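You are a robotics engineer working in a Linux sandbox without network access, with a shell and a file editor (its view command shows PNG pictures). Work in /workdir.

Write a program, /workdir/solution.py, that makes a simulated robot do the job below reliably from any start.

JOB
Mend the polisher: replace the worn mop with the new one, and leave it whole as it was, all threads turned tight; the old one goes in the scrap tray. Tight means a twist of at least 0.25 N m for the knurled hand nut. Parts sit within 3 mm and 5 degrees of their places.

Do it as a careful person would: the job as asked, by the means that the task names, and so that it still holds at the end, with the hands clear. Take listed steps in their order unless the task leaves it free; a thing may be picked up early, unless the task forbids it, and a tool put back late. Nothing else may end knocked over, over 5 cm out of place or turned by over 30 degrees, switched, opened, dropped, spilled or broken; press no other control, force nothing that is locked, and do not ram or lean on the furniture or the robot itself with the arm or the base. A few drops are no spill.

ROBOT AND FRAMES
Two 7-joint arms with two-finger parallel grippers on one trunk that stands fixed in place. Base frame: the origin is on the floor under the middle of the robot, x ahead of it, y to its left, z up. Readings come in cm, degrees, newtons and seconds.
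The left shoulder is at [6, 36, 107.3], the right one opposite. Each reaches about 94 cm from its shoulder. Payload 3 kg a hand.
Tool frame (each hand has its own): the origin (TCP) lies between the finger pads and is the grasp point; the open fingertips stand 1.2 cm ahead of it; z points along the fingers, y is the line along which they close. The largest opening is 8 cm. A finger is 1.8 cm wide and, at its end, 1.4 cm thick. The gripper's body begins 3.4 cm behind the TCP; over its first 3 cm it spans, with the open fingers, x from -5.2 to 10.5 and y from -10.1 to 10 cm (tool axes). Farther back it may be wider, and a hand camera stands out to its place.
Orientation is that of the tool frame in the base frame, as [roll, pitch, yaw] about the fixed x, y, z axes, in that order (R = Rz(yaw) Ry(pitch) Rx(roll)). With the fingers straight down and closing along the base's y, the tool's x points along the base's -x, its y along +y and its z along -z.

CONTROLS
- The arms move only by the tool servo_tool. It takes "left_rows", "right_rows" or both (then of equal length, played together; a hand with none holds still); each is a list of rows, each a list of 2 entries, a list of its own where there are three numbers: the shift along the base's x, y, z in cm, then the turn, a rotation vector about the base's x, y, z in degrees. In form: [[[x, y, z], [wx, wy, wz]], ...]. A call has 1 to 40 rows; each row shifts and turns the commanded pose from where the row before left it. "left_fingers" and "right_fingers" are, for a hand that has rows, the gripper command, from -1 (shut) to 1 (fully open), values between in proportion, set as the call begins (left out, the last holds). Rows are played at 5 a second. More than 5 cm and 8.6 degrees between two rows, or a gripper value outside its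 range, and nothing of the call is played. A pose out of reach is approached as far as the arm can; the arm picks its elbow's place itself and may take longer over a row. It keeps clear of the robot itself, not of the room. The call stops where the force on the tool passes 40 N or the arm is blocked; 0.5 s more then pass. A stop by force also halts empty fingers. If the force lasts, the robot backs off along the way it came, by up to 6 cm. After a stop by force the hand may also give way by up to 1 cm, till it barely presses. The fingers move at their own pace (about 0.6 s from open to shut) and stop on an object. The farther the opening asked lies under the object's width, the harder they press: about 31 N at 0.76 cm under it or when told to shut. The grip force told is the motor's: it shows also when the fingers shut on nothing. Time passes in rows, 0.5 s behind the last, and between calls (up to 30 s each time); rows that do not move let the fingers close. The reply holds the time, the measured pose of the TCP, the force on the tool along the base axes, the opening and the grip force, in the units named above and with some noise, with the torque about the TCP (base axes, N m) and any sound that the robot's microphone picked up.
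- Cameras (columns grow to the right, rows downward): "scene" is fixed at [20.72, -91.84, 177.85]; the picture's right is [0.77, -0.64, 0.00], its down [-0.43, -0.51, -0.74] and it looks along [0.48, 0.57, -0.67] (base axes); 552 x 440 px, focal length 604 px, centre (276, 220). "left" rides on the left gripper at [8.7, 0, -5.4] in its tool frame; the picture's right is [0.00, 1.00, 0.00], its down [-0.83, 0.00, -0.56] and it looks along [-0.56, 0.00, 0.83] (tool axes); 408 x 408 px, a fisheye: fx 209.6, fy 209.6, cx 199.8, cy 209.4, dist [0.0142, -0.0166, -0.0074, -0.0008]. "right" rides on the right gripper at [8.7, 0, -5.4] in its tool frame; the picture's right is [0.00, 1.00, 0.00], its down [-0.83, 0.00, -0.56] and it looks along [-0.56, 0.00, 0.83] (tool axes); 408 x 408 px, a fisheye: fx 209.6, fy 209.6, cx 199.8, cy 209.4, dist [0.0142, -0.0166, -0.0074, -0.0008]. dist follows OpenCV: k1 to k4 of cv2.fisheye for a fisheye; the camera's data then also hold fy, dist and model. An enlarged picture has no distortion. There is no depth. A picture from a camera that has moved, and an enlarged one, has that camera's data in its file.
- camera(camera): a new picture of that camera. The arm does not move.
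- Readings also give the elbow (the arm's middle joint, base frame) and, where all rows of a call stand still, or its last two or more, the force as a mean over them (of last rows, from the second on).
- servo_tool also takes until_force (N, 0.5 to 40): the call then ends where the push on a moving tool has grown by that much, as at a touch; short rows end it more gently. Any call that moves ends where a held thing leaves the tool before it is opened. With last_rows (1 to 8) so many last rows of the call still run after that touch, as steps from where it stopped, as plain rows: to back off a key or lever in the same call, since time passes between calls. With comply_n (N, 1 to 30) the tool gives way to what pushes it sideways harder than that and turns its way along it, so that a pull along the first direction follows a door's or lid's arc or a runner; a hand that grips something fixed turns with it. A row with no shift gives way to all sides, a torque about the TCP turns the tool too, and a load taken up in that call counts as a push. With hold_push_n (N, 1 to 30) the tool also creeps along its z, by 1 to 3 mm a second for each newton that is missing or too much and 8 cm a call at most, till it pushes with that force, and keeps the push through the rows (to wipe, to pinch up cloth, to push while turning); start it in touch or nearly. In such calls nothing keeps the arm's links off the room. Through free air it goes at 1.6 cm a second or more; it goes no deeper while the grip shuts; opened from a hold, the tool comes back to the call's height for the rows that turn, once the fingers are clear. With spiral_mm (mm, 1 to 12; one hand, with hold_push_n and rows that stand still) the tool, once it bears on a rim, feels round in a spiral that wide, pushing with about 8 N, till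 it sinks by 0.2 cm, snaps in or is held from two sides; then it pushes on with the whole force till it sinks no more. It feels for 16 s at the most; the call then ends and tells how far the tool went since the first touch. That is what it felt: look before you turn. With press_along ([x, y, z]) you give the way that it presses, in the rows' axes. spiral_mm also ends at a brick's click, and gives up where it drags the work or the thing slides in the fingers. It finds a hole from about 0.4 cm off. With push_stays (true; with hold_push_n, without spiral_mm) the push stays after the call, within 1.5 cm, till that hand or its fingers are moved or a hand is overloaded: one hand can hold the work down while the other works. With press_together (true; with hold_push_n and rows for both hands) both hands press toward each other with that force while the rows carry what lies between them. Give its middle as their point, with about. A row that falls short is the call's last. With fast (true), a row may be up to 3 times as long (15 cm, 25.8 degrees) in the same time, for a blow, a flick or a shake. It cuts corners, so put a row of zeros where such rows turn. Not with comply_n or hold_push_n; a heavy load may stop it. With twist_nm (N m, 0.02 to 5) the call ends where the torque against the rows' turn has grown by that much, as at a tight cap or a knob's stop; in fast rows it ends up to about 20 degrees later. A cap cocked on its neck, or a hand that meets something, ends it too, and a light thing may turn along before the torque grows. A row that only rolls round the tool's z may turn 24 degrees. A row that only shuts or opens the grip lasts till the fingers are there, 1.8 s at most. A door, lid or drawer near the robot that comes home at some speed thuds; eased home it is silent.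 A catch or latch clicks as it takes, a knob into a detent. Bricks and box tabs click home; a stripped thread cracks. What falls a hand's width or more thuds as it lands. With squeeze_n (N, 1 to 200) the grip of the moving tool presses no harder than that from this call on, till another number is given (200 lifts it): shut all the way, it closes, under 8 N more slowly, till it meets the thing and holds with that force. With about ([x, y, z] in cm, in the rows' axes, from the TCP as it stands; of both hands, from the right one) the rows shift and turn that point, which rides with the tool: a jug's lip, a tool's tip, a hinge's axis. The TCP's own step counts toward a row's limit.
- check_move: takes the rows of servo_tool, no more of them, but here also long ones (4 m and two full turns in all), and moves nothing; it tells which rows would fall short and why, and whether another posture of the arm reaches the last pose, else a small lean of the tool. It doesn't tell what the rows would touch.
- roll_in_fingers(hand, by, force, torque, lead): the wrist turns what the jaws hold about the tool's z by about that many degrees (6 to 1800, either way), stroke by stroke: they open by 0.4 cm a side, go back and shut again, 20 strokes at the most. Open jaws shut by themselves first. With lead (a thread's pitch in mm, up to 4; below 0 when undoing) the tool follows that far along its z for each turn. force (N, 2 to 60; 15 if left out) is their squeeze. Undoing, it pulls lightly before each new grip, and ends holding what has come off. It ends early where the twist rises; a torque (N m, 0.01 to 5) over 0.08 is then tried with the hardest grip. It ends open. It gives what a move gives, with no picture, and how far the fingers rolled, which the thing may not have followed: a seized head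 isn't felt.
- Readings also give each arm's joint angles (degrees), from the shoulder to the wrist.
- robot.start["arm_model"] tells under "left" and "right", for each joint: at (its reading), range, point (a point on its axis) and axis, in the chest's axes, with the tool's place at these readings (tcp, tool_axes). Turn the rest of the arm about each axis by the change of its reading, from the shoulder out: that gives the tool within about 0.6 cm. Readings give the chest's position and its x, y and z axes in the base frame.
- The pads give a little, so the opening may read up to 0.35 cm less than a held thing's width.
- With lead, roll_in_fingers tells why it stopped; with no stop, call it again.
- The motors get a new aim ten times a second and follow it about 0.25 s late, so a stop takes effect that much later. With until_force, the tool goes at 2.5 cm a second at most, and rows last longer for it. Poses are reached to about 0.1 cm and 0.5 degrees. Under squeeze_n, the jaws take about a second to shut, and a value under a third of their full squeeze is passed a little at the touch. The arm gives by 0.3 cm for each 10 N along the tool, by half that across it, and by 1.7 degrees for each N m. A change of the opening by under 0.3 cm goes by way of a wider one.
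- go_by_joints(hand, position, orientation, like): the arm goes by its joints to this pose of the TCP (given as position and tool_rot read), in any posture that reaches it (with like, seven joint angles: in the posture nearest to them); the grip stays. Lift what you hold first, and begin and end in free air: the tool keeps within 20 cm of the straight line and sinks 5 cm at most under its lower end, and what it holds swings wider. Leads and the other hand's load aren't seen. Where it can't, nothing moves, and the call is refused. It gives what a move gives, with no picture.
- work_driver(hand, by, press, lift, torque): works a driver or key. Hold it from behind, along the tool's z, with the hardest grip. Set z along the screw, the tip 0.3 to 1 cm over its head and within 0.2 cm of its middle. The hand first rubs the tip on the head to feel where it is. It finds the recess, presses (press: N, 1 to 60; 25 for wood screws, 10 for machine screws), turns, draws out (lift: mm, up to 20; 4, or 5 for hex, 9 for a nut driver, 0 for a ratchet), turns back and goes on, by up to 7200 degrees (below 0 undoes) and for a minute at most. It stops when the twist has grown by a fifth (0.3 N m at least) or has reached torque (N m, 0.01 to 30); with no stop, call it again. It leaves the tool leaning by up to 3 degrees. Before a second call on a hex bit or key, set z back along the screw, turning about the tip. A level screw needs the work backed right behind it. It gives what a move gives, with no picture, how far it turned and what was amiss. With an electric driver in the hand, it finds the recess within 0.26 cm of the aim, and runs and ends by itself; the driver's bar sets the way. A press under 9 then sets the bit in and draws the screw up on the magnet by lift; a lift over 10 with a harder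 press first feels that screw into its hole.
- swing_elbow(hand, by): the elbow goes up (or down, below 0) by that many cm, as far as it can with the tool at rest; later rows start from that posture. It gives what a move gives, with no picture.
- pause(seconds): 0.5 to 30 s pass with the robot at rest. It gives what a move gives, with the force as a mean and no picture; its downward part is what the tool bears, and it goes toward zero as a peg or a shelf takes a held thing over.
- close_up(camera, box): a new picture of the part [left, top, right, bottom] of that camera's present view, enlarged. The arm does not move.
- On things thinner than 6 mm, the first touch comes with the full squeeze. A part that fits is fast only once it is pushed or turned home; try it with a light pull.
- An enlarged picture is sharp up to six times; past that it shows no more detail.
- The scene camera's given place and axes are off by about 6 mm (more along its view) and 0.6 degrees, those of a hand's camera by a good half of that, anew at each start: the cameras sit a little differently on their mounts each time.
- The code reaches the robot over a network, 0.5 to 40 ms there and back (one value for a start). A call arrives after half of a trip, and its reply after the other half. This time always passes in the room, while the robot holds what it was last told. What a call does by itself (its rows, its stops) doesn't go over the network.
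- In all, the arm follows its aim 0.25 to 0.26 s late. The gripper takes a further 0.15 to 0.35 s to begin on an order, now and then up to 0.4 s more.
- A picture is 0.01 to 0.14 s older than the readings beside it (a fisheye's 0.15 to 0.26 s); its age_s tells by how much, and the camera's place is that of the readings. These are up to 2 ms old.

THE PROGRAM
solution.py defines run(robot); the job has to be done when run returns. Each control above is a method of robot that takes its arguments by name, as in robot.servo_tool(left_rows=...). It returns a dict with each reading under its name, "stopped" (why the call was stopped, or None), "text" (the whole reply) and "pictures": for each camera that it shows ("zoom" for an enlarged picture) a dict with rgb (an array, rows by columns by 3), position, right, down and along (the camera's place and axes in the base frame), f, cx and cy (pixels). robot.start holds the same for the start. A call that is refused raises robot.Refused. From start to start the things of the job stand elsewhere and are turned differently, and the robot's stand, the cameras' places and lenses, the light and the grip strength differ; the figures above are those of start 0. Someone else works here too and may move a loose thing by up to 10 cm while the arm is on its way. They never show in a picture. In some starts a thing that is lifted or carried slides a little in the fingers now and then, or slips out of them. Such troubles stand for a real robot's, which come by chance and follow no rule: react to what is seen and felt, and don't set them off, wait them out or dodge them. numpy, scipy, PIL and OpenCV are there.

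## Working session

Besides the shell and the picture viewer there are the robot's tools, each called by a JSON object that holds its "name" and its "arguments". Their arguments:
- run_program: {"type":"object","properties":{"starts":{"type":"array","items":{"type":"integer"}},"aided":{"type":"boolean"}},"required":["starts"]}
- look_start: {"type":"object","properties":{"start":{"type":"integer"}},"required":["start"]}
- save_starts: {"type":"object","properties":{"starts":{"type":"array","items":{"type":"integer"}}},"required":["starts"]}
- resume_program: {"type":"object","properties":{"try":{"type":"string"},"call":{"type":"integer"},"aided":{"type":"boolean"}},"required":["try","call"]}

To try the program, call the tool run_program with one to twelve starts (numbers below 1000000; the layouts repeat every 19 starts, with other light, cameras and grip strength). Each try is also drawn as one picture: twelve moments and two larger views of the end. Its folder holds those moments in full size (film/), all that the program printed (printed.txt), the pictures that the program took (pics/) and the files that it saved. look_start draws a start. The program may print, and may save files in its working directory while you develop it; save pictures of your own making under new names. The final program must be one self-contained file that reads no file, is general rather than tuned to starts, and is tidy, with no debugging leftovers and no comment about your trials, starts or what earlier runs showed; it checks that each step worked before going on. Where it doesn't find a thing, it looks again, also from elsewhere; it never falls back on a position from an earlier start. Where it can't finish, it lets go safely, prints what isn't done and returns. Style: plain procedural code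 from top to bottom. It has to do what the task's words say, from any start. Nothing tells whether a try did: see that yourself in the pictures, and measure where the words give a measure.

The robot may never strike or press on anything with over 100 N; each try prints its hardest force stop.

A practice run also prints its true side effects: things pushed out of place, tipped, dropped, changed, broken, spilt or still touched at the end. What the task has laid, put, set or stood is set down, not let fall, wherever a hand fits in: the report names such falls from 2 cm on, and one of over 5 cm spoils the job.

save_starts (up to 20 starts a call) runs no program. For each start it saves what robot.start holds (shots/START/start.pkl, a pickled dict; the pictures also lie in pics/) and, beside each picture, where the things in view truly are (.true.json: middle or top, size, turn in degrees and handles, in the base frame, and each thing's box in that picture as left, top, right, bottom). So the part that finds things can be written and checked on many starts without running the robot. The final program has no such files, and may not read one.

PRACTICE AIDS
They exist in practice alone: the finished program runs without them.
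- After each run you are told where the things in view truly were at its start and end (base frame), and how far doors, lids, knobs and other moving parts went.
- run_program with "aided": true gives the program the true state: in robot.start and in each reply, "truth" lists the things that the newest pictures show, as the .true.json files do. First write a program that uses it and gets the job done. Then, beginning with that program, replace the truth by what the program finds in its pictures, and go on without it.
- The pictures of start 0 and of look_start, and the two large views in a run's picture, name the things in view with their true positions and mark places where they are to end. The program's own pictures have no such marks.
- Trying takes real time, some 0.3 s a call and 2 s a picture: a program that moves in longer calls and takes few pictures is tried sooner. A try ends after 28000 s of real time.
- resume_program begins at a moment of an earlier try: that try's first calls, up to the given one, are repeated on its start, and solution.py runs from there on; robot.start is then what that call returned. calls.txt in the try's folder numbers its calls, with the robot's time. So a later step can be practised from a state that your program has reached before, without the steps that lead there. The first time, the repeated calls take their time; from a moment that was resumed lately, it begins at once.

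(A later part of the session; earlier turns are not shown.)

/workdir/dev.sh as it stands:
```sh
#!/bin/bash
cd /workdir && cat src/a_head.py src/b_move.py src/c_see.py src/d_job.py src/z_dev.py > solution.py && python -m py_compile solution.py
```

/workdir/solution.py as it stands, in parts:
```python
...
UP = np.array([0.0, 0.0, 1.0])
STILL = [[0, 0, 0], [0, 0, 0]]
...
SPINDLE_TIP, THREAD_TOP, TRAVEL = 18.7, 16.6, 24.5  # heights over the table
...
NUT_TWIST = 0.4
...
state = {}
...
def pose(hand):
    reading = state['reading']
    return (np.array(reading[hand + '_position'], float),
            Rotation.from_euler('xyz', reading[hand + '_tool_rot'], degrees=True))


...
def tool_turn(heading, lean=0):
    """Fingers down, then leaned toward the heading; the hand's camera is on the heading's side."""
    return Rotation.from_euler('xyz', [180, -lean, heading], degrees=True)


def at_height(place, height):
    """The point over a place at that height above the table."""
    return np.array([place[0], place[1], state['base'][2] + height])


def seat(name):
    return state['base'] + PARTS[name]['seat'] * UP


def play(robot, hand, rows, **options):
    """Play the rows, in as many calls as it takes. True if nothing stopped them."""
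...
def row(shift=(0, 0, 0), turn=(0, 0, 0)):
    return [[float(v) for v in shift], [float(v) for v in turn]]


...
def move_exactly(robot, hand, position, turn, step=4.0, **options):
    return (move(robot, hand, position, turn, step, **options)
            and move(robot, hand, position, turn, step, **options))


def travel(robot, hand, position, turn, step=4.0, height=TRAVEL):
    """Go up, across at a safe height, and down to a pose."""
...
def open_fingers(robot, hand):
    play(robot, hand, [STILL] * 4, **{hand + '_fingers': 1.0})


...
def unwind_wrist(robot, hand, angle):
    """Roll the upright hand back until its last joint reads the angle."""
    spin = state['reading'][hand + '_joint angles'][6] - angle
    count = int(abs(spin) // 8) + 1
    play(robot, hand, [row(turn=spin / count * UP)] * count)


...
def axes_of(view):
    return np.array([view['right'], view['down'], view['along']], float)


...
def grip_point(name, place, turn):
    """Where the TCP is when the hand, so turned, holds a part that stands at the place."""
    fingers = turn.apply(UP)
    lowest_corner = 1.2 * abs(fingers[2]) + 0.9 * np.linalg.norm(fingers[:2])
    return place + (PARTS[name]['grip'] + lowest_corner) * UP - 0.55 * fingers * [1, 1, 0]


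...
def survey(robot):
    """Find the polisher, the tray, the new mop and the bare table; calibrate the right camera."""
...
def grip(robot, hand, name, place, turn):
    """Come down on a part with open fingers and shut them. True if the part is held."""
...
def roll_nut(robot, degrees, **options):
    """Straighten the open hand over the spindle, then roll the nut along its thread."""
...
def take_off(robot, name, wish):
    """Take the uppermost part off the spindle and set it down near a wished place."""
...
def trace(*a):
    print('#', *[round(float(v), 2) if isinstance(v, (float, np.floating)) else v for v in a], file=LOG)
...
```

```bash
cd /workdir && cat src/d_job.py src/z_dev.py
```

```text
# ---------------------------------------------------------------- choosing grips and places

def obstacles():
    """Upright cylinders (x, y, radius, top) around all that is known to stand on the table."""
    base, table = state['base'], state['base'][2]
    return np.array([(*point[:2], 0.3, table + 30) for point in state['tall']]
                    + [(*base[:2], 9, table + 4), (*base[:2], 2, table + SPINDLE_TIP),
                       (*state['tray'][:2], 10, table + TRAY_RIM)]
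                    + [(*place[:2], PARTS[name]['radius'], place[2] + PARTS[name]['height'])
                       for name, place in state['places'].items()])


def grip_point(name, place, turn):
    """Where the TCP is when the hand, so turned, holds a part that stands at the place."""
    fingers = turn.apply(UP)
    lowest_corner = 1.2 * abs(fingers[2]) + 0.9 * np.linalg.norm(fingers[:2])
    return place + (PARTS[name]['grip'] + lowest_corner) * UP - 0.55 * fingers * [1, 1, 0]


def clearance(name, place, turn):
    """The gap between the hand at a part and the things that stand elsewhere."""
    things = obstacles()
    things = things[np.linalg.norm(things[:, :2] - place[:2], axis=1) > 2]
    points = (grip_point(name, place, turn) + turn.apply(HAND_OUTLINE))[:, None]
    sideways = np.linalg.norm(points[..., :2] - things[:, :2], axis=-1) - things[:, 2]
    return np.hypot(sideways.clip(0), (points[..., 2] - things[:, 3]).clip(0)).min()


def choose_turn(robot, hand, name, place, least_gap=0.3):
    """A turn of the hand for a part at a place that is in reach and clear of other things, or None."""
    towards = place[:2] - SHOULDER[hand]
    bearing = np.degrees(np.arctan2(towards[1], towards[0]))
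    if hand == 'left':
        turns = [tool_turn(180 + bearing + side, -20) for side in (0, 20, -20, 40)]
    elif PARTS[name]['lean']:
        turns = [tool_turn(bearing + side, PARTS[name]['lean']) for side in (60, 50, 70, 40, 80, 30, 20)]
    else:
        turns = [tool_turn(heading) for heading in (180, 210, 150, 240, 120, 270)]
    gaps = [min(clearance(name, place, turn), 2.0) for turn in turns]
    for index in np.argsort(np.negative(gaps), kind='stable'):
        farther = grip_point(name, place, turns[index]) + np.r_[towards, 0] / np.linalg.norm(towards)
        if gaps[index] >= least_gap and in_reach(robot, hand, farther, turns[index]):
            trace('turn', name, place, turns[index].as_euler('xyz', degrees=True), gaps[index])
            return turns[index]
    return None


def free_place(robot, name, wish):
    """The bare spot nearest to a wished one that leaves the hand room for every part."""
    radius = PARTS[name]['radius']
    spots = state['bare'][state['bare'][:, 3] > max(radius + 2.5, 6.5), :3]
    for other, place in state['places'].items():
        apart = radius + PARTS[other]['radius'] + 6
        spots = spots[np.linalg.norm((spots - place)[:, :2], axis=1) > apart]
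    for place in spots[np.argsort(np.linalg.norm((spots - wish)[:, :2], axis=1))][:80]:
        turn = choose_turn(robot, 'right', name, place, least_gap=1.5)
        if turn is not None:
            return place, turn
    raise RuntimeError(f'there is no room for the {name}')


# ---------------------------------------------------------------- finding things

def look_from(robot, hand, xy, height):
    if not move(robot, hand, np.array([*xy, height]), tool_turn(180)):
        raise RuntimeError('the hand was stopped on its way to look')
    return look(robot, hand)


def survey(robot):
    """Find the polisher, the tray, the new mop and the bare table; calibrate the right camera."""
    views, left_views, base = [], [], None
    for ahead, height in ((66, 108), (74, 112), (58, 114)):
        left_views.append(look_from(robot, 'left', (ahead - 4, 34), height + 2))
        views += [look_from(robot, 'right', (ahead, side), height) for side in (-50, -28, -4)]
        base = spot_polisher(views)
        if base is not None:
            break
    if base is None:
        raise RuntimeError('the polisher was not found')
    stations = [(50, 50, 16), (80, 55, 21), (110, 0, 15), (180, 0, 20), (270, 0, 14), (355, 0, 17), (265, 0, 19)]
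    cotton = calibrate(robot, 'right', 'cotton mop', base + PARTS['cotton mop']['seat'] * UP, 2.0, stations)
    if cotton is None:
        raise RuntimeError('the views of the polisher do not agree')
    state['base'] = cotton - PARTS['cotton mop']['seat'] * UP
    state['places'] = {name: seat(name) for name in PARTS if name != 'new mop'}
    views = [remounted(view, state['mount error']['right']) for view in views]
    state['tray'] = spot_tray(left_views[-1])
    if state['tray'] is None:
        find_tray(robot)
    place, score = max((spot(view, 'new mop', state['base'], 45) for view in views), key=lambda found: found[1])
    state['places']['new mop'] = place
    if score < 0.3:
        search(robot, 'right', 'new mop')
    map_table(views + left_views)


def find_tray(robot):
    for xy in ((70, 28), (62, 36), (72, 16), (76, 40)):
        tray = spot_tray(look_from(robot, 'left', xy, state['base'][2] + 30))
        trace('tray', tray)
        if tray is not None:
            state['tray'] = tray
            return
    raise RuntimeError('the scrap tray was not found')


def search(robot, hand, name):
    """Look for a part that is not where it was thought to be: close by first, then all over the table."""
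    near = at_height(state['places'][name], 0)
    level = state['base'][2] + TRAVEL + 2
    move(robot, hand, np.r_[pose(hand)[0][:2], level])
    stations = [(min(near[0] - 4, 78), near[1])]
    stations += [(ahead, side) for ahead in (64, 76) for side in ((0, 25) if hand == 'left' else (-60, -35, -10))]
    for xy in stations:
        place, score = spot(look_from(robot, hand, xy, level), name, at_height(xy, 0), 30)
        if score > 0.25:
            state['places'][name] = place
            return
    raise RuntimeError(f'the {name} was not found')


# ---------------------------------------------------------------- handling parts

def held_place(hand):
    here, turn = pose(hand)
    return here + turn.apply(state['held'][hand][1])


def note_held(hand, name, place):
    """Remember where a held part is in the tool frame; the fingers centre it along their line."""
    here, turn = pose(hand)
    state['held'][hand] = (name, turn.inv().apply(place - here) * [1, 0, 1])


def let_go(robot, hand):
    open_fingers(robot, hand)
    state['held'].pop(hand, None)


def grip(robot, hand, name, place, turn):
    """Come down on a part with open fingers and shut them. True if the part is held."""
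    position = grip_point(name, place, turn)
    move(robot, hand, position + 2.0 * UP, turn, 1.0, until_force=8)
    if move_exactly(robot, hand, position, turn, 0.4, until_force=6):
        shut_fingers(robot, hand)
        if holds(hand, name):
            note_held(hand, name, place)
            return True
        open_fingers(robot, hand)
    move(robot, hand, position + 6 * UP)
    return False


def check_held(robot, name):
    """Look at the part in the right hand and allow for any slide. False if it is gone or askew."""
    if not holds('right', name):
        return False
    expected = held_place('right')
    seen = measure(robot, 'right', name, expected, 1.5 if PARTS[name]['lean'] == 0 else 0.7,
                   1.0 if 'mop' in name else 0.0)
    if seen is None:
        return False
    if PARTS[name]['lean'] == 0:
        # The camera sees this grip from the side: a part that has sunk seems to have come nearer.
        sight = seen + PARTS[name]['height'] / 2 * UP - present_camera('right')['position']
        sunk = (seen - expected)[:2] @ sight[:2] / (sight[:2] @ sight[:2]) * sight[2]
        seen = expected - sunk * UP * (abs(sunk) > 0.2)
    note_held('right', name, seen)
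    trace('held', name, seen - expected)
    return True


def pick_up(robot, hand, name):
    """Take a part from the table, wherever it stands now."""
    for _ in range(6):
        place = state['places'][name]
        turn = choose_turn(robot, hand, name, place)
        if turn is None:
            raise RuntimeError(f'the {name} is out of reach')
        travel(robot, hand, grip_point(name, place, turn) + 7 * UP, turn)
        seen = measure(robot, hand, name, place, 1.5)
        if seen is None:
            search(robot, hand, name)
            continue
        state['places'][name] = seen
        if grip(robot, hand, name, seen, turn):
            move(robot, hand, pose(hand)[0] + 1.5 * UP, None, 0.75)
            if holds(hand, name):
                return
            let_go(robot, hand)
    raise RuntimeError(f'the {name} could not be picked up')


def touch_down(robot, hand, depth, limit=3.0):
    """Lower the hand slowly until what it holds touches. True if it does within the depth."""
    return not play(robot, hand, [row(-0.15 * UP)] * int(depth / 0.15) + [STILL], until_force=limit)


def set_down(robot, hand, name, place, turn, height=TRAVEL):
    """Carry the held part to a place and set it down. False if it got lost on the way."""
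    position = place - turn.apply(state['held'][hand][1])
    travel(robot, hand, position + 3 * UP, turn, 2.0, height)
    if holds(hand, name) and move(robot, hand, position + 0.7 * UP, turn, 0.4, until_force=4):
        touch_down(robot, hand, 2.0)
    arrived = holds(hand, name)
    trace('set down', name, arrived, held_place(hand) - place)
    state['places'][name] = at_height(held_place(hand), place[2] - state['base'][2])
    let_go(robot, hand)
    move(robot, hand, pose(hand)[0] + 6 * UP)
    return arrived


def height_held():
    return held_place('right')[2] - state['base'][2]


def slide(robot, name, height, stride=1.5, limit=10):
    """Move the held part along the spindle's axis to a height over the table, giving way to side
    forces. False if it jams or leaves the fingers."""
    stops = 0
    for _ in range(25):
        rest = height - height_held()
        push = force('right')
        if abs(rest) < 0.15 or stops > 2 or -np.sign(rest) * push[2] > limit / 2 or not holds('right', name):
            break
        if np.linalg.norm(push[:2]) > 2:
            aside = 0.02 * push * [1, 1, 0]
        else:
            aside = 0.4 * (state['base'] - held_place('right')) * [1, 1, 0]
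        rest = np.clip(rest, -stride, stride)
        count = int(np.ceil(abs(rest) / 0.25))
        stops += not play(robot, 'right', [row(aside)] + [row(rest / count * UP)] * count + [STILL] * 2,
                          until_force=limit)
    return abs(height - height_held()) < 0.15 and holds('right', name)


def centre_over_tip(robot):
    """Bring the held part just over the spindle's tip, on its axis."""
    for _ in range(6):
        error = at_height(state['base'], SPINDLE_TIP + 0.3) - held_place('right')
        if np.linalg.norm(error[:2]) < 0.08 and abs(error[2]) < 0.15:
            break
        play(robot, 'right', [row(error * [0.7, 0.7, 1] / 4)] * 4 + [STILL] * 2, until_force=5)


def thread_on(robot, name, height):
    """Lower the held part over the spindle to a height; feel for the bore if it catches."""
    for attempt in range(4):
        centre_over_tip(robot)
        if slide(robot, name, SPINDLE_TIP - 0.5, 0.4, 6) and slide(robot, name, height):
            return True
        if holds('right', name) and attempt > 0:
            play(robot, 'right', [STILL] * 2, hold_push_n=8, spiral_mm=6, press_along=[0, 0, -1])
            trace('spiral', state['reading']['text'][-400:])
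            if height_held() < height + 0.15 and holds('right', name):
                return True
        if not slide(robot, name, SPINDLE_TIP + 1.0, limit=20) or not check_held(robot, name):
            break
    return False


def roll_nut(robot, degrees, **options):
    """Straighten the open hand over the spindle, then roll the nut along its thread."""
    unwind_wrist(robot, 'right', state['wrist at nut'])
    move_exactly(robot, 'right', np.r_[state['base'][:2], pose('right')[0][2]], tool_turn(180))
    state['reading'] = robot.roll_in_fingers(hand='right', by=degrees, force=22,
                                             lead=float(np.sign(degrees) * PITCH_MM), **options)
    return state['reading']['stopped'] or ''


def unscrew_nut(robot):
    state['wrist at nut'] = state['reading']['right_joint angles'][6]
    open_fingers(robot, 'right')
    for _ in range(8):
        if 'come off' in roll_nut(robot, -540):
            shut_fingers(robot, 'right')
            return
    raise RuntimeError('the hand nut does not come off')


def tighten_nut(robot):
    state['wrist at nut'] = state['reading']['right_joint angles'][6]
    let_go(robot, 'right')
    for _ in range(8):
        if 'twist' in roll_nut(robot, 540, torque=NUT_TWIST):
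            break
    unwind_wrist(robot, 'right', state['wrist at nut'])
    trace('nut', pose('right')[0] - grip_point('hand nut', seat('hand nut'), tool_turn(180)))
    move_exactly(robot, 'right', grip_point('hand nut', seat('hand nut'), tool_turn(180)), tool_turn(180))
    shut_fingers(robot, 'right')
    for _ in range(30):
        play(robot, 'right', [row(turn=-0.25 * UP)] * 2 + [STILL] * 2)
        if state['reading']['right_ft_torque'][2] > NUT_TWIST:
            break


def take_off(robot, name, wish):
    """Take the uppermost part off the spindle and set it down near a wished place."""
    turn = choose_turn(robot, 'right', name, seat(name))
    if turn is None:
        raise RuntimeError(f'the hand cannot get at the {name}')
    travel(robot, 'right', at_height(grip_point(name, seat(name), turn), TRAVEL), turn)
    if not grip(robot, 'right', name, seat(name), turn):
        raise RuntimeError(f'the {name} could not be gripped')
    if name == 'hand nut':
        unscrew_nut(robot)
    if not slide(robot, name, SPINDLE_TIP + 1.5, 3.0, 25 if name == 'end cap' else 14):
        let_go(robot, 'right')
        move(robot, 'right', at_height(pose('right')[0], TRAVEL))
        look(robot, 'right')
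        raise RuntimeError(f'the {name} does not come off the spindle')
    if name == 'hand nut':
        unwind_wrist(robot, 'right', state['wrist at nut'])
    check_held(robot, name)
    del state['places'][name]
    place, turn = free_place(robot, name, wish)
    if not set_down(robot, 'right', name, place, turn):
        search(robot, 'right', name)


def put_on(robot, name):
    """Fetch a part from the table and put it on the spindle."""
    rest = THREAD_TOP if name == 'hand nut' else PARTS[name]['seat']
    for _ in range(4):
        pick_up(robot, 'right', name)
        turn = choose_turn(robot, 'right', name, seat(name))
        above = at_height(state['base'], SPINDLE_TIP + 1.5)
        travel(robot, 'right', above - turn.apply(state['held']['right'][1]), turn, 2.0)
        if check_held(robot, name) and thread_on(robot, name, rest + (0.7 if name == 'end cap' else 0.35)):
            break
        if holds('right', name):
            place = state['places'][name]
            set_down(robot, 'right', name, place, choose_turn(robot, 'right', name, place))
        else:
            let_go(robot, 'right')
            search(robot, 'right', name)
    else:
        raise RuntimeError(f'the {name} does not go on the spindle')
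    touch_down(robot, 'right', 1.5, 20 if name == 'end cap' else 6)
    trace('seated', name, held_place('right') - at_height(state['base'], rest))
    if name == 'hand nut':
        tighten_nut(robot)
    if name == 'end cap':
        for _ in range(12):
            play(robot, 'right', [row(0.08 * UP), STILL, STILL])
            if force('right')[2] < -2.5:
                break
    let_go(robot, 'right')
    state['places'][name] = seat(name)
    move(robot, 'right', at_height(pose('right')[0], TRAVEL), None, 1.0, until_force=10)
    measure(robot, 'right', name, seat(name), 0.5)


def scrap_worn_mop(robot):
    """The left hand, which reaches the tray, takes the worn mop from the table and lays it in."""
    name = 'worn mop'
    travel(robot, 'right', at_height(state['base'] + [-16, -22, 0], TRAVEL + 4), tool_turn(180))
    find_tray(robot)
    move(robot, 'left', at_height(state['places'][name], TRAVEL), tool_turn(180))
    stations = [(180, 0, 18), (110, 0, 12), (180, 0, 10), (260, 0, 17), (340, 0, 12), (255, 0, 10)]
    place = calibrate(robot, 'left', name, state['places'][name], 0.05, stations)
    find_tray(robot)
    pick_up(robot, 'left', name)
    turn = choose_turn(robot, 'left', name, state['tray'])
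    set_down(robot, 'left', name, state['tray'], turn, 11)
    trace('in tray', measure(robot, 'left', name, state['tray'], 1.5), state['tray'])
    travel(robot, 'left', at_height((60, 34), TRAVEL + 8), tool_turn(180))


def run(robot):
    start = robot.start
    state.update({'reading': start, 'camera': {}, 'table colour': {}, 'mount error': {}, 'held': {}})
    for hand in ('left', 'right'):
        here, turn = pose(hand)
        lens = start['pictures'][hand]
        state['camera'][hand] = (lens, turn.inv().apply(lens['position'] - here), turn.inv().apply(axes_of(lens)))
        state['mount error'][hand] = np.zeros(6)
    try:
        survey(robot)
        for name, aside in (('end cap', (-14, -8)), ('hand nut', (-14, 2)), ('clamp flange', (-14, -18)),
                            ('cotton mop', (-11, -32)), ('spacer', (-2, -30)), ('worn mop', (-6, 22))):
            take_off(robot, name, state['base'] + [*aside, 0])
        scrap_worn_mop(robot)
        for name in ('new mop', 'spacer', 'cotton mop', 'clamp flange', 'hand nut', 'end cap'):
            put_on(robot, name)
        travel(robot, 'right', at_height(state['base'] + [-16, -10, 0], TRAVEL + 6), tool_turn(180))
    except RuntimeError as trouble:
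        print('Not finished:', trouble)


# ---- practice logging
import pickle, traceback
np.set_printoptions(precision=2, suppress=True, linewidth=220)
LOG = open('log.txt', 'w', buffering=1)
def trace(*a):
    print('#', *[round(float(v), 2) if isinstance(v, (float, np.floating)) else v for v in a], file=LOG)
class Spy:
    def __init__(s, robot):
        s.robot, s.start, s.Refused, s.n, s.last, s.hand = robot, robot.start, robot.Refused, 0, {}, 'right'
    def __getattr__(s, m):
        def call(**kw):
            r = getattr(s.robot, m)(**kw); s.n += 1
            if m in ('servo_tool', 'roll_in_fingers', 'pause'):
                h = s.hand = 'left' if 'left_rows' in kw or kw.get('hand') == 'left' else 'right'
                heard = [l for l in r['text'].split('\n') if 'heard' in l]
                o = {k.replace(h + '_', ''): (len(v) if 'rows' in k else v) for k, v in kw.items()}
                print(s.n, h[0], r['t'], r[h + '_position'], r[h + '_tool_rot'], 'F', r.get(h + '_mean force', r[h + '_wrist_force']), 'Tz', r[h + '_ft_torque'][2],
                      'w', r[h + '_grip_width'], r[h + '_gripper_force'], 'q7', r[h + '_joint angles'][6], o, (r['stopped'] or '')[:110], *heard, file=LOG)
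            elif m == 'check_move':
                if 'every row is in reach' not in r['text']: print(s.n, 'out of reach', file=LOG)
            else: print(s.n, m, file=LOG)
            p, R = None, None
            if s.hand + '_position' in r: p = np.array(r[s.hand + '_position']); R = Rotation.from_euler('xyz', r[s.hand + '_tool_rot'], degrees=True)
            seen = set()
            for t in sorted(r.get('truth') or [], key=lambda t: 0):
                c = np.array(t.get('centre', t.get('top')), float)
                if t['name'] == 'scrap tray' and 'centre' in t: continue
                if t['name'] == 'clamp flange' and abs(c[2] - 79.4) < 0.06 and abs(c[0] - 78.5) < 0.06: continue
                old = s.last.get(t['name']); tilt = t.get('tilt') or 0
                rel = None if p is None else R.inv().apply(c - p)
                held = rel is not None and s.hand in state.get('held', {}) and state['held'][s.hand][0] in t['name'] and 1 < r[s.hand + '_grip_width'] < 5.6 and r[s.hand + '_gripper_force'] > 3
                if p is None and old is not None and np.linalg.norm(c - old[0]) < 0.25: continue
                if old is not None:
                    if held and old[2] is not None:
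                        if np.linalg.norm(rel - old[2]) > 0.2 or abs(tilt - old[1]) > 1: print('   !! in hand', t['name'], 'by', R.apply(rel - old[2]), 'tilt', tilt, file=LOG)
                        else: rel, tilt = old[2], old[1]
                    elif not held and m != 'roll_in_fingers' and (np.linalg.norm(c - old[0]) > 0.25 or abs(tilt - old[1]) > 1): print('   !! moved', t['name'], old[0], '->', c, 'tilt', tilt, file=LOG)
                s.last[t['name']] = (c, tilt, rel if held else None)
            return r
        return call
real_run = run
def run(robot):
    try: real_run(Spy(robot))
    except Exception: traceback.print_exc(); traceback.print_exc(file=LOG)
    pickle.dump({k: v for k, v in state.items() if k not in ('reading', 'camera')}, open('state.pkl', 'wb'))
```

```bash
cd /workdir && cat ev.sh tl.sh lib.py mont.py; ls runs | tail -30; ls runs/018_*16* | head -30
```

```text
#!/bin/bash
# events of a run folder
for d in "$@"; do echo "== $d $(tail -3 $d/printed.txt | tr '\n' ' ' | cut -c1-200)"; grep -E '!!|heard|left the|# spot|blocked|passed' $d/log.txt | grep -vE 'heard: (pop|snap)$' | sed -E 's/\{[^}]*\}//; s/\[[^]]*\] F/F/' | awk '/# spot/ && n++<3 {next} {print}' | cut -c1-170; done
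#!/bin/bash
# tl.sh run from to : log lines between call numbers
awk -v a=$2 -v b=$3 '/^[0-9]+ /{n=$1} n>=a&&n<=b' $1/log.txt | grep -v 'in hand knurled hand nut by.*XX' | sed -E "s/stopped in row ([0-9]+) \([a-z]+ hand\): the (force on the tool|torque)/STOP\1/; s/changed by as much.*//; s/'//g; s/until_force/uf/; s/rows: /n/" | cut -c1-165
import pickle,json,glob,re,time
from PIL import Image
exec(''.join(open('/workdir/src/'+f).read() for f in ['a_head.py','b_move.py','c_see.py','d_job.py']))
np.set_printoptions(precision=2,suppress=True,linewidth=190)
def trace(*a): pass
def load_state(run):
    state.clear(); state.update(pickle.load(open(run+'/state.pkl','rb')))
def pic_calls(run): return [int(l.split()[0]) for l in open(run+'/log.txt') if re.match(r'\d+ (camera|close_up)',l)]
def pic_file(run,n):
    fs=sorted(glob.glob(run+'/pics/*.png'),key=lambda f:int(f.split('/')[-1].split('_')[0]))[3:]
    return fs[pic_calls(run).index(n)]
def load_pic(run,n,hand='right'):
    f=pic_file(run,n)
    d=json.load(open(f[:-3]+'json')); d['rgb']=np.array(Image.open(f).convert('RGB'))
    for k in ('position','right','down','along'): d[k]=np.array(d[k])
    return developed(hand,d)
def measures(run):
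    n=0; hand='right'
    for l in open(run+'/log.txt'):
        m=re.match(r'(\d+) (\S+)',l)
        if m:
            n=int(m[1])
            if m[2] in 'lr': hand={'l':'left','r':'right'}[m[2]]
        m=re.match(r'# measure (.*?) \[(.*?)\] \[(.*?)\] (\S+) (\S+)',l)
        if m: yield n,hand,m[1],np.array(m[2].split(),float),np.array(m[3].split(),float),float(m[4]),float(m[5])
import sys
from PIL import Image
def mont(files,out,cols=3,scale=1):
    ims=[Image.open(f).convert('RGB') for f in files]
    w=max(i.width for i in ims);h=max(i.height for i in ims)
    W=Image.new('RGB',(w*min(cols,len(ims)),h*((len(ims)+cols-1)//cols)))
    for i,im in enumerate(ims): W.paste(im,((i%cols)*w,(i//cols)*h))
    if scale!=1: W=W.resize((int(W.width*scale),int(W.height*scale)),Image.LANCZOS)
    W.save(out)
if __name__=='__main__':
    mont(sys.argv[3:],sys.argv[1],int(sys.argv[2]))
014_start4
014_start6
014_start8
015_start0
016_start1
016_start11
016_start12
016_start17
016_start18
016_start2
016_start3
016_start4
016_start5
016_start6
016_start7
016_start9
017_start17
017_start5
018_start10
018_start12
018_start13
018_start14
018_start15
018_start16
018_start20
018_start24
018_start30
018_start36
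018_start37
018_start8
calls.txt
film
film.png
log.txt
pics
printed.txt
solution.py
state.pkl
```

View /workdir/start0/pics/000_scene.png

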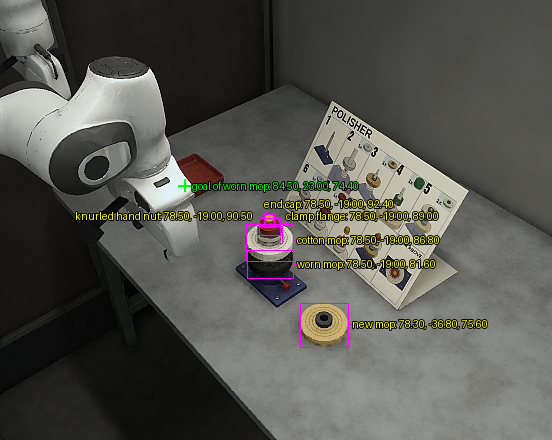

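```bash
cd /workdir && n=$(grep -n '# nut' runs/018_start8/log.txt | cut -d: -f1); sed -n "$((n-8)),$((n+22))p" runs/018_start8/log.txt | grep -v '!!' | sed -E "s/'//g" | cut -c1-230; for d in runs/018_*; do echo $d $(grep '# nut' $d/log.txt) $(awk '/# nut/{f=1} f&&/fingers.: 1.0/{print prev; exit} /Tz/{prev=$0}' $d/log.txt | grep -o 'Tz [-0-9.]*'); done
```

```text
405 r 949.9 [78.6, -18.9, 91.61] [179.9, -0.4, -180.0] F [1.3, 0.3, 0.6] Tz 0.01 w 6.64 0.1 q7 13.9 {rows: 2} 
406 r 950.8 [78.6, -18.89, 91.61] [-179.8, 0.0, -180.0] F [0.1, 0.0, 0.5] Tz 0.01 w 6.64 0.1 q7 14.1 {rows: 2} 
407 r 993.2 [78.51, -18.99, 91.39] [-179.2, 0.6, 179.6] F [0.27, -0.08, 0.13] Tz 0.01 w 6.63 0.0 q7 14.8 {hand: right, by: 540, force: 22, lead: 1.75, torque: 0.4} 
408 r 994.0 [78.51, -18.99, 91.38] [-179.2, 0.6, 179.1] F [-0.4, 0.6, 0.9] Tz 0.0 w 6.63 0.1 q7 15.3 {rows: 1} 
409 r 994.9 [78.61, -18.84, 91.42] [-179.8, -0.2, -179.9] F [-0.2, -0.7, 0.0] Tz 0.01 w 6.63 0.0 q7 14.0 {rows: 2} 
410 r 995.8 [78.54, -18.92, 91.38] [179.8, 0.0, -179.9] F [-0.6, 0.8, 0.3] Tz -0.03 w 6.63 0.0 q7 13.7 {rows: 2} 
411 r 1011.6 [78.46, -19.0, 91.42] [-179.9, 0.3, -159.4] F [-0.33, -0.06, 0.11] Tz 0.0 w 6.62 0.1 q7 -5.3 {hand: right, by: 540, force: 22, lead: 1.75, torque: 0.4} the twist at the wrist rose to the torque asked for
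412 r 1012.7 [78.53, -18.9, 91.43] [-179.9, 0.3, -179.9] F [-0.1, -0.3, 0.5] Tz -0.01 w 6.62 0.0 q7 13.9 {rows: 3} 
# nut [-0.03 -0.02  0.28]
413 r 1013.7 [78.56, -18.93, 91.09] [-179.9, 0.3, -179.7] F [-0.7, 1.1, 0.4] Tz 0.0 w 6.62 0.2 q7 13.7 {rows: 2} 
414 r 1014.6 [78.57, -18.93, 91.08] [179.8, -0.1, 179.8] F [-0.3, 0.2, 0.1] Tz -0.03 w 6.62 0.0 q7 14.0 {rows: 2} 
415 r 1016.9 [78.56, -19.0, 91.18] [-179.9, -0.2, 179.6] F [2.35, -0.67, 0.1] Tz 0.25 w 4.28 36.3 q7 14.3 {rows: 7, fingers: -1.0} 
416 r 1018.2 [78.55, -19.0, 91.18] [-180.0, -0.2, 179.2] F [0.53, -0.42, 0.49] Tz 0.06 w 4.29 36.5 q7 14.6 {rows: 4} 
417 r 1019.5 [78.54, -19.0, 91.17] [-180.0, -0.2, 178.8] F [-0.33, -0.47, 0.29] Tz 0.01 w 4.29 36.6 q7 15.0 {rows: 4} 
418 r 1020.8 [78.55, -19.0, 91.17] [179.9, -0.2, 178.3] F [-2.68, -1.92, 0.37] Tz 0.16 w 4.29 36.0 q7 15.4 {rows: 4} 
419 r 1022.2 [78.54, -19.0, 91.17] [180.0, -0.2, 177.8] F [2.74, -0.77, -0.02] Tz -0.08 w 4.28 36.4 q7 15.9 {rows: 4} 
420 r 1023.5 [78.52, -19.0, 91.17] [180.0, -0.1, 177.2] F [3.19, -1.08, 0.04] Tz -0.09 w 4.28 36.2 q7 16.4 {rows: 4} 
421 r 1024.8 [78.48, -19.0, 91.17] [-180.0, -0.1, 176.7] F [0.08, -0.74, 0.14] Tz 0.21 w 4.29 36.0 q7 16.9 {rows: 4} 
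422 r 1026.1 [78.47, -19.0, 91.17] [179.9, -0.1, 176.2] F [-0.68, -0.08, 0.34] Tz 0.23 w 4.29 36.1 q7 17.4 {rows: 4} 
423 r 1027.4 [78.48, -19.0, 91.17] [179.9, -0.1, 175.6] F [-2.64, -1.73, 0.04] Tz 0.06 w 4.28 35.5 q7 17.9 {rows: 4} 
424 r 1028.7 [78.51, -19.0, 91.17] [-180.0, -0.1, 175.0] F [-2.55, -1.56, 0.3] Tz 0.01 w 4.25 34.8 q7 18.5 {rows: 4} 
425 r 1030.0 [78.52, -19.0, 91.17] [-180.0, -0.2, 174.7] F [-2.82, -2.22, -0.02] Tz -0.02 w 4.25 35.2 q7 18.8 {rows: 4} 
426 r 1031.4 [78.54, -19.02, 91.16] [180.0, -0.2, 174.1] F [-2.92, -1.91, 0.1] Tz -0.01 w 4.22 34.8 q7 19.3 {rows: 4} 
427 r 1032.7 [78.55, -19.02, 91.16] [180.0, -0.1, 173.8] F [0.14, -3.03, -0.21] Tz -0.27 w 4.22 34.7 q7 19.7 {rows: 4} 
428 r 1034.0 [78.56, -19.03, 91.16] [-180.0, -0.1, 173.0] F [0.65, -3.77, 0.12] Tz -0.21 w 4.23 34.7 q7 20.3 {rows: 4} 
429 r 1035.3 [78.56, -19.03, 91.16] [-180.0, 0.0, 172.8] F [0.52, -3.48, -0.26] Tz -0.28 w 4.24 34.0 q7 20.6 {rows: 4} 
430 r 1036.6 [78.58, -19.03, 91.16] [-180.0, -0.2, 172.1] F [0.41, -3.81, 0.23] Tz -0.12 w 4.23 33.5 q7 21.2 {rows: 4} 
431 r 1038.0 [78.58, -19.03, 91.16] [-180.0, -0.1, 171.7] F [0.54, -3.36, 0.1] Tz 0.03 w 4.23 33.1 q7 21.6 {rows: 4} 
432 r 1039.4 [78.59, -19.03, 91.16] [180.0, 0.0, 171.2] F [0.55, -4.02, -0.07] Tz -0.19 w 4.23 33.5 q7 22.1 {rows: 4} 
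433 r 1040.7 [78.59, -19.03, 91.16] [180.0, -0.3, 170.8] F [-0.09, -4.14, 0.1] Tz 0.21 w 4.23 33.4 q7 22.3 {rows: 4} 
434 r 1042.0 [78.6, -19.02, 91.17] [180.0, -0.3, 170.5] F [0.12, -4.15, -0.1] Tz -0.11 w 4.23 33.2 q7 22.6 {rows: 4} 
runs/018_start10 # nut [-0.05 0.15 -0.09] Tz 0.44
runs/018_start12 # nut [ 0.01 0.11 -0.1 ] Tz 0.51
runs/018_start13 # nut [-0.04 -0. -0.11] Tz 0.42
runs/018_start14 # nut [0.02 0.1 0.04] Tz 0.53
runs/018_start15 # nut [ 0.04 -0.04 -0.13] Tz 0.43
runs/018_start16
runs/018_start20 # nut [-0.01 -0.02 0.11] Tz 0.5
runs/018_start24
runs/018_start30 # nut [-0.08 0.23 0.05] Tz 0.57
runs/018_start36 # nut [0. 0.2 0.08] Tz 0.55
runs/018_start37 # nut [0.02 0. 0.07] Tz 0.53
runs/018_start8 # nut [-0.03 -0.02 0.28] Tz 0.66
```

```bash
cd /workdir && for d in runs/018_start16 runs/018_start24; do echo == $d; grep -E '!!|left the|heard' $d/log.txt | grep -v 'clamp flange by' | sed -E 's/\{[^}]*\}//' | cut -c1-200 | head -40; done
```

```text
== runs/018_start16
38 r 54.0 [78.52, -19.21, 95.72] [-179.8, -0.3, -179.8] F [0.27, -0.03, -0.17] Tz -0.02 w 2.11 37.8 q7 13.9   heard: pop
43 r 60.0 [64.59, -27.14, 83.74] [179.8, 0.3, 179.7] F [0.4, -0.7, -0.3] Tz 0.01 w 0.0 26.6 q7 9.7  stopped in row 9 (right hand): the held thing left the tool; the commanded pose is now the measured 
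   !! moved end cap [ 64.4 -27.1  97.9] -> [ 72.9 -23.8  75.1] tilt 90
150 r 424.5 [82.31, -49.46, 98.47] [179.7, -50.0, 40.2] F [-0.8, -0.9, -1.3] Tz 0.0 w 0.01 29.3 q7 78.0   heard: thud
   !! moved spacer [ 78.5 -19.   97.2] -> [ 75.8 -58.6  75.9] tilt 52
151 r 425.5 [82.38, -49.44, 97.17] [179.7, -50.0, 40.2] F [-0.2, -0.8, -0.9] Tz 0.04 w 0.01 29.1 q7 76.8  stopped in row 2 (right hand): the held thing left the tool; the commanded pose is now the mea
   !! moved spacer [ 75.8 -58.6  75.9] -> [ 67.2 -58.   75.5] tilt 90
== runs/018_start24
38 r 53.6 [78.48, -13.76, 95.72] [179.8, -0.3, 180.0] F [0.24, -0.11, -0.23] Tz 0.02 w 2.13 36.7 q7 18.4   heard: pop
   !! in hand cotton mop by [-0.13 -0.1  -0.66] tilt 3
   !! in hand cotton mop by [0.06 0.02 0.01] tilt 1
151 r 424.7 [82.3, -50.12, 87.71] [-179.9, -49.9, 20.1] F [0.1, 0.1, -1.8] Tz 0.02 w 0.01 28.8 q7 70.0  stopped in row 7 (right hand): the held thing left the tool; the commanded pose is now the measu
   !! moved spacer [ 82.4 -49.9  97.2] -> [ 91.7 -46.3  75.6] tilt 90
242 r 568.2 [79.26, -35.93, 92.92] [179.7, -59.9, 60.2] F [-0.7, 0.4, 2.3] Tz -0.06 w 0.01 26.6 q7 57.2  stopped in row 9 (right hand): the held thing left the tool; the commanded pose is now the meas
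   !! moved new mop [ 79.5 -35.7  77.1] -> [ 79.9 -35.8  75.6] tilt 0
   !! moved spacer [ 91.7 -46.2  75.5] -> [ 91.5 -46.4  75.6] tilt 91
```

```bash
cd /workdir && for s in 8 10 12 13 14 30 36; do echo start $s; awk '/# nut/{f=1} f&&/fingers.: 1.0/{exit} f&&/Tz/{print}' runs/018_start$s/log.txt | sed -E 's/.*\] \[[^,]*,[^,]*, ([^]]*)\] F.*Tz ([^ ]*) w ([^ ]*).*/\1:\2:\3/' | tr '\n' ' '; echo; done; cat runs/018_start8/calls.txt | sed -n '405,415p' | cut -c1-250; ls runs/018_start8
```

```text
start 8
-179.7:0.0:6.62 179.8:-0.03:6.62 179.6:0.25:4.28 179.2:0.06:4.29 178.8:0.01:4.29 178.3:0.16:4.29 177.8:-0.08:4.28 177.2:-0.09:4.28 176.7:0.21:4.29 176.2:0.23:4.29 175.6:0.06:4.28 175.0:0.01:4.25 174.7:-0.02:4.25 174.1:-0.01:4.22 173.8:-0.27:4.22 173.0:-0.21:4.23 172.8:-0.28:4.24 172.1:-0.12:4.23 171.7:0.03:4.23 171.2:-0.19:4.23 170.8:0.21:4.23 170.5:-0.11:4.23 170.2:0.02:4.23 169.6:0.3:4.23 169.3:0.01:4.23 168.7:0.02:4.23 168.2:0.12:4.23 167.6:0.29:4.23 167.1:0.4:4.23 166.9:-0.08:4.23 166.5:0.66:4.23 
start 10
-180.0:0.06:6.59 -180.0:0.03:6.59 179.9:0.06:4.26 179.9:-0.18:4.26 179.4:0.08:4.26 178.7:-0.1:4.22 178.4:-0.07:4.22 177.8:0.21:4.23 177.3:0.21:4.22 176.7:-0.27:4.22 176.4:0.11:4.22 176.1:0.14:4.22 175.6:0.44:4.22 
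start 12
-179.8:0.01:6.62 -179.7:0.0:6.62 -179.8:-0.29:4.33 179.8:0.21:4.29 179.3:-0.06:4.29 178.8:0.08:4.29 178.3:0.11:4.29 177.7:0.02:4.29 177.1:-0.03:4.28 176.7:0.01:4.28 176.2:-0.22:4.27 175.7:0.05:4.27 175.0:0.05:4.25 174.2:-0.14:4.24 174.1:-0.04:4.24 173.4:-0.2:4.22 173.2:0.14:4.22 172.6:-0.06:4.21 172.1:-0.25:4.21 171.6:-0.21:4.21 171.4:0.4:4.21 171.1:0.0:4.21 170.7:0.24:4.21 170.3:0.33:4.21 169.7:0.51:4.21 
start 13
179.9:0.01:6.65 179.9:0.01:6.65 179.8:0.08:4.27 179.7:-0.33:4.27 179.3:0.23:4.26 178.8:0.2:4.26 178.3:0.22:4.26 177.6:0.16:4.26 177.2:-0.06:4.26 176.6:0.1:4.26 175.9:-0.15:4.23 175.6:-0.16:4.21 175.1:0.01:4.21 174.5:-0.02:4.2 174.2:-0.41:4.19 173.7:-0.02:4.19 173.3:0.42:4.19 
start 14
179.8:0.0:6.53 -179.7:0.04:6.53 -179.8:-0.12:4.36 179.9:0.19:4.36 179.4:0.34:4.3 179.0:-0.13:4.3 178.5:0.1:4.3 178.0:-0.01:4.3 177.4:0.04:4.3 176.9:-0.16:4.28 176.4:0.13:4.28 175.9:0.14:4.26 175.4:-0.17:4.26 174.8:0.16:4.25 174.2:-0.08:4.25 173.7:0.2:4.24 173.1:0.14:4.27 172.6:0.04:4.23 172.1:-0.27:4.21 171.5:0.02:4.21 171.0:-0.08:4.2 170.8:-0.19:4.2 170.5:-0.19:4.2 169.9:0.53:4.2 
start 30
179.9:0.02:6.62 179.9:-0.01:6.62 179.8:0.08:4.29 179.7:-0.1:4.29 179.3:-0.19:4.29 179.0:-0.01:4.29 178.5:-0.06:4.28 177.8:-0.04:4.25 177.1:-0.18:4.25 176.7:0.09:4.24 176.2:-0.07:4.25 175.6:-0.16:4.23 174.9:0.0:4.22 174.7:0.04:4.22 174.4:-0.19:4.22 174.1:0.23:4.24 173.4:0.57:4.24 
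start 36
180.0:-0.01:6.62 -180.0:0.05:6.62 179.9:0.23:4.26 179.4:0.32:4.26 179.1:-0.25:4.27 178.7:0.01:4.27 178.0:0.26:4.23 177.5:-0.22:4.22 177.1:-0.17:4.22 176.7:-0.16:4.23 176.3:0.08:4.23 176.0:0.55:4.23 
405 949.9 s servo_tool
406 950.8 s servo_tool
407 993.2 s roll_in_fingers
408 994.0 s servo_tool
409 994.9 s servo_tool
410 995.8 s servo_tool
411 1011.6 s roll_in_fingers
412 1012.7 s servo_tool
413 1013.7 s servo_tool
414 1014.6 s servo_tool
415 1016.9 s servo_tool
calls.txt
film
film.png
log.txt
pics
printed.txt
solution.py
state.pkl
```

```bash
cd /workdir && ls shots/0 shots/0/pics; cat shots/0/pics/*scene*.true.json | head -c 2500; echo; cat src/x1.py; cat src/x2.py
```

```text
shots/0:
pics
start.pkl

shots/0/pics:
000_left.json
000_left.png
000_left.true.json
000_right.json
000_right.png
000_right.true.json
000_scene.json
000_scene.png
000_scene.true.json
{"time_s": 0.0, "things": [{"name": "new mop", "centre": [78.3, -36.8, 75.6], "size": [10.0, 10.0, 3.2], "yaw": 16.0, "tilt": 0, "foot_top_z": [74.0, 77.2], "box": [300, 303, 348, 347]}, {"name": "cotton mop", "centre": [78.5, -19.0, 86.8], "size": [10.0, 10.0, 3.2], "yaw": -90.0, "tilt": 0, "foot_top_z": [85.2, 88.4], "box": [246, 224, 293, 261]}, {"name": "clamp flange", "centre": [78.5, -19.0, 89.0], "size": [5.4, 5.4, 1.2], "yaw": -90.0, "tilt": 0, "foot_top_z": [88.4, 89.6], "box": [257, 226, 282, 243]}, {"name": "knurled hand nut", "centre": [78.5, -19.0, 90.5], "size": [4.4, 4.4, 1.8], "yaw": -90.0, "tilt": 0, "foot_top_z": [89.6, 91.4], "box": [259, 218, 280, 235]}, {"name": "end cap", "centre": [78.5, -19.0, 92.4], "size": [2.2, 2.2, 1.9], "yaw": -90.0, "tilt": 0, "foot_top_z": [91.5, 93.4], "box": [264, 214, 274, 227]}, {"name": "worn mop", "centre": [78.5, -19.0, 81.6], "size": [10.0, 10.0, 3.2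], "yaw": -90.0, "tilt": 0, "foot_top_z": [80.0, 83.2], "box": [247, 250, 293, 278]}, {"name": "scrap tray", "top": [84.5, 23.0, 74.4], "size": [12.8, 12.8], "yaw": -90.0}]}

def real_run(robot):
    start = robot.start
    state.update({'reading': start, 'camera': {}, 'table colour': {}, 'mount error': {}, 'held': {}})
    for hand in ('left', 'right'):
        here, turn = pose(hand)
        lens = start['pictures'][hand]
        state['camera'][hand] = (lens, turn.inv().apply(lens['position'] - here), turn.inv().apply(axes_of(lens)))
        state['mount error'][hand] = np.zeros(6)
    survey(robot)
    take_off(robot, 'end cap', state['base'] + [-14, -8, 0])
    name = 'new mop'
    pick_up(robot, 'right', name)
    turn = choose_turn(robot, 'right', name, seat(name))
    travel(robot, 'right', at_height(state['base'], 21) - turn.apply(state['held']['right'][1]), turn, 2.0)
    measure(robot, 'right', name, held_place('right'), 0.7)
    del state['places'][name]
    place, turn = free_place(robot, name, state['base'] + [-11, -32, 0])
    set_down(robot, 'right', name, place, turn)
    put_on(robot, 'end cap')

def real_run(robot):
    state.update({'reading': robot.start})
    move(robot, 'left', np.array([60,34,110.]))
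    for turn in (tool_turn(180), tool_turn(73, 55)):
        P = np.array([78.5, -19, 104.])
        move_exactly(robot, 'right', P, turn)
        cmd = pose('right')[0].copy()
        def go(tag, rows, **o):
            nonlocal cmd
            play(robot, 'right', rows, **o); cmd = cmd + np.sum([r[0] for r in rows], 0)
            trace('E', tag, pose('right')[0] - cmd, (pose('right')[1] * turn.inv()).as_rotvec(degrees=True))
        for i in range(3): go('still', [STILL] * 3)
        for i in range(3): go('down1.5', [row(-0.25 * UP)] * 6 + [STILL] * 2, until_force=14)
        for i in range(3): go('up1.5', [row(0.25 * UP)] * 6 + [STILL] * 2)
        for i in range(6): go('down.3', [row(-0.15 * UP)] * 2 + [STILL] * 2)
        for i in range(2): go('still', [STILL] * 6)
        for i in range(4): go('x+.07', [row([0.07, 0, 0])] + [STILL] * 2)
        for i in range(4): go('x-.07', [row([-0.07, 0, 0])] + [STILL] * 2)
        for i in range(4): go('y+.07', [row([0, 0.07, 0])] + [STILL] * 2)
        for i in range(4): go('y-.07', [row([0, -0.07, 0])] + [STILL] * 2)
```

```bash
cd /workdir && cat > src/x3.py <<'EOF'

def nut_yaw(robot):
    r = robot.camera(camera='right')
    return [t['yaw'] for t in r['truth'] if 'nut' in t['name']]
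def mean_tz(robot, n=8):
    v = []
    for _ in range(n):
        play(robot, 'right', [STILL]); v.append(state['reading']['right_ft_torque'][2])
    return np.mean(v), np.std(v)
def real_run(robot):
    start = robot.start
    state.update({'reading': start, 'camera': {}, 'table colour': {}, 'mount error': {}, 'held': {}})
    for hand in ('left', 'right'):
        here, turn = pose(hand)
        lens = start['pictures'][hand]
        state['camera'][hand] = (lens, turn.inv().apply(lens['position'] - here), turn.inv().apply(axes_of(lens)))
        state['mount error'][hand] = np.zeros(6)
    survey(robot)
    take_off(robot, 'end cap', state['base'] + [-14, -8, 0])
    name = 'hand nut'; turn = tool_turn(180)
    travel(robot, 'right', at_height(grip_point(name, seat(name), turn), TRAVEL), turn)
    trace('E initial', nut_yaw(robot))
    grip(robot, 'right', name, seat(name), turn)
    trace('E gripped', nut_yaw(robot), mean_tz(robot))
    trace('E pause', robot.pause(seconds=2)['text'])
    for k in range(8):
        play(robot, 'right', [row(turn=1.0 * UP)] * 2 + [STILL] * 2)
        trace('E undo', state['reading']['right_tool_rot'][2], state['reading']['right_grip_width'], nut_yaw(robot), mean_tz(robot))
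    state['wrist at nut'] = state['reading']['right_joint angles'][6]
    open_fingers(robot, 'right')
    trace('E roll', roll_nut(robot, -120), nut_yaw(robot))
    open_fingers(robot, 'right')
    trace('E roll', roll_nut(robot, 300, torque=NUT_TWIST), nut_yaw(robot), state['reading']['text'])
    unwind_wrist(robot, 'right', state['wrist at nut'])
    move_exactly(robot, 'right', grip_point('hand nut', seat('hand nut'), tool_turn(180)), tool_turn(180))
    squeeze = [200, 20, 12][int(abs(start['left_position'][0]) * 100) % 3]
    play(robot, 'right', [STILL] * 10, right_fingers=-1.0, squeeze_n=squeeze)
    trace('E gripped', squeeze, state['reading']['right_gripper_force'], nut_yaw(robot), mean_tz(robot))
    for k in range(22):
        play(robot, 'right', [row(turn=-0.75 * UP)] * 2 + [STILL] * 2)
        m = mean_tz(robot)
        trace('E do', state['reading']['right_tool_rot'][2], state['reading']['right_grip_width'], nut_yaw(robot), m, state['reading']['right_wrist_force'])
        if m[0] > 0.7: break
    open_fingers(robot, 'right')
    trace('E end', nut_yaw(robot))
EOF
./dev.sh && cat src/x3.py >> solution.py
```

```text
(no output)
```

{"name": "run_program", "arguments": {"starts": [0,8,10,12], "aided": true}}

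```text
start 0: the program ran to its end; ended at 385 s after 394 calls; force stops 0; side effects: none; picture: runs/019_start0/film.png
truly, at the start (base frame, cm): new mop middle [78.3, -36.8, 75.6], turned 16.0 degrees; cotton mop middle [78.5, -19.0, 86.8], turned -90.0 degrees; clamp flange middle [78.5, -19.0, 89.0], turned -90.0 degrees; knurled hand nut middle [78.5, -19.0, 90.5], turned -90.0 degrees; end cap middle [78.5, -19.0, 92.4], turned -90.0 degrees; worn mop middle [78.5, -19.0, 81.6], turned -90.0 degrees; scrap tray top [84.5, 23.0, 74.4], turned -90.0 degrees
truly, at the end (base frame, cm): new mop middle [78.3, -36.8, 75.6], turned 16.0 degrees; cotton mop middle [78.5, -19.0, 86.8], turned -90.0 degrees; clamp flange middle [78.5, -19.0, 89.0], turned -90.0 degrees; knurled hand nut middle [78.5, -19.0, 90.5], turned -119.0 degrees; end cap middle [64.6, -27.0, 74.9], turned -90.0 degrees; worn mop middle [78.5, -19.0, 81.6], turned -90.0 degrees; scrap tray top [84.5, 23.0, 74.4], turned -90.0 degrees; leaflet middle [104.4, -23.8, 87.3], turned -94.0 degrees; scrap tray middle [84.5, 23.0, 75.2], turned -90.0 degrees

start 8: the program ran to its end; ended at 371 s after 394 calls; force stops 0; side effects: none; picture: runs/019_start8/film.png
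truly, at the start (base frame, cm): new mop middle [81.4, -37.2, 75.6], turned -83.0 degrees; cotton mop middle [78.5, -19.0, 86.8], turned -90.0 degrees; clamp flange middle [78.5, -19.0, 89.0], turned -90.0 degrees; knurled hand nut middle [78.5, -19.0, 90.5], turned -90.0 degrees; end cap middle [78.5, -19.0, 92.4], turned -90.0 degrees; worn mop middle [78.5, -19.0, 81.6], turned -90.0 degrees; scrap tray top [84.5, 23.0, 74.4], turned -90.0 degrees
truly, at the end (base frame, cm): new mop middle [81.4, -37.2, 75.6], turned -83.0 degrees; cotton mop middle [78.5, -19.0, 86.8], turned -90.0 degrees; clamp flange middle [78.5, -19.0, 89.0], turned -90.0 degrees; knurled hand nut middle [78.5, -19.0, 90.5], turned -117.0 degrees; end cap middle [64.5, -26.7, 74.9], turned -90.0 degrees; worn mop middle [78.5, -19.0, 81.6], turned -90.0 degrees; scrap tray top [84.5, 23.0, 74.4], turned -90.0 degrees; leaflet middle [102.6, -12.6, 87.3], turned -92.0 degrees; scrap tray middle [84.5, 23.0, 75.2], turned -90.0 degrees

start 10: the program ran to its end; ended at 374 s after 394 calls; force stops 0; side effects: none; picture: runs/019_start10/film.png
truly, at the start (base frame, cm): new mop middle [71.2, -34.2, 75.6], turned -20.0 degrees; cotton mop middle [78.5, -19.0, 86.8], turned -90.0 degrees; clamp flange middle [78.5, -19.0, 89.0], turned -90.0 degrees; knurled hand nut middle [78.5, -19.0, 90.5], turned -90.0 degrees; end cap middle [78.5, -19.0, 92.4], turned -90.0 degrees; worn mop middle [78.5, -19.0, 81.6], turned -90.0 degrees; scrap tray top [84.5, 23.0, 74.4], turned -90.0 degrees
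truly, at the end (base frame, cm): new mop middle [71.2, -34.2, 75.6], turned -20.0 degrees; cotton mop middle [78.5, -19.0, 86.8], turned -90.0 degrees; clamp flange middle [78.5, -19.0, 89.0], turned -90.0 degrees; knurled hand nut middle [78.5, -19.0, 90.5], turned -118.0 degrees; end cap middle [62.6, -25.1, 74.9], turned -90.0 degrees; worn mop middle [78.5, -19.0, 81.6], turned -90.0 degrees; scrap tray top [84.5, 23.0, 74.4], turned -90.0 degrees; leaflet middle [107.0, -20.6, 87.3], turned -81.0 degrees; scrap tray middle [84.5, 23.0, 75.2], turned -90.0 degrees

start 12: the program ran to its end; ended at 376 s after 395 calls; force stops 0; side effects: none; picture: runs/019_start12/film.png
truly, at the start (base frame, cm): new mop middle [91.8, -36.4, 75.6], turned -52.0 degrees; cotton mop middle [78.5, -19.0, 86.8], turned -90.0 degrees; clamp flange middle [78.5, -19.0, 89.0], turned -90.0 degrees; knurled hand nut middle [78.5, -19.0, 90.5], turned -90.0 degrees; end cap middle [78.5, -19.0, 92.4], turned -90.0 degrees; worn mop middle [78.5, -19.0, 81.6], turned -90.0 degrees; scrap tray top [84.5, 23.0, 74.4], turned -90.0 degrees; scrap tray middle [84.5, 23.0, 75.2], turned -90.0 degrees
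truly, at the end (base frame, cm): new mop middle [91.8, -36.4, 75.6], turned -52.0 degrees; cotton mop middle [78.5, -19.0, 86.8], turned -90.0 degrees; clamp flange middle [78.5, -19.0, 89.0], turned -90.0 degrees; knurled hand nut middle [78.5, -19.0, 90.5], turned -118.0 degrees; end cap middle [64.4, -27.3, 74.9], turned -90.0 degrees; worn mop middle [78.5, -19.0, 81.6], turned -90.0 degrees; scrap tray top [84.5, 23.0, 74.4], turned -90.0 degrees; leaflet middle [114.7, -8.6, 87.3], turned -95.0 degrees; scrap tray middle [84.5, 23.0, 75.2], turned -90.0 degrees
```

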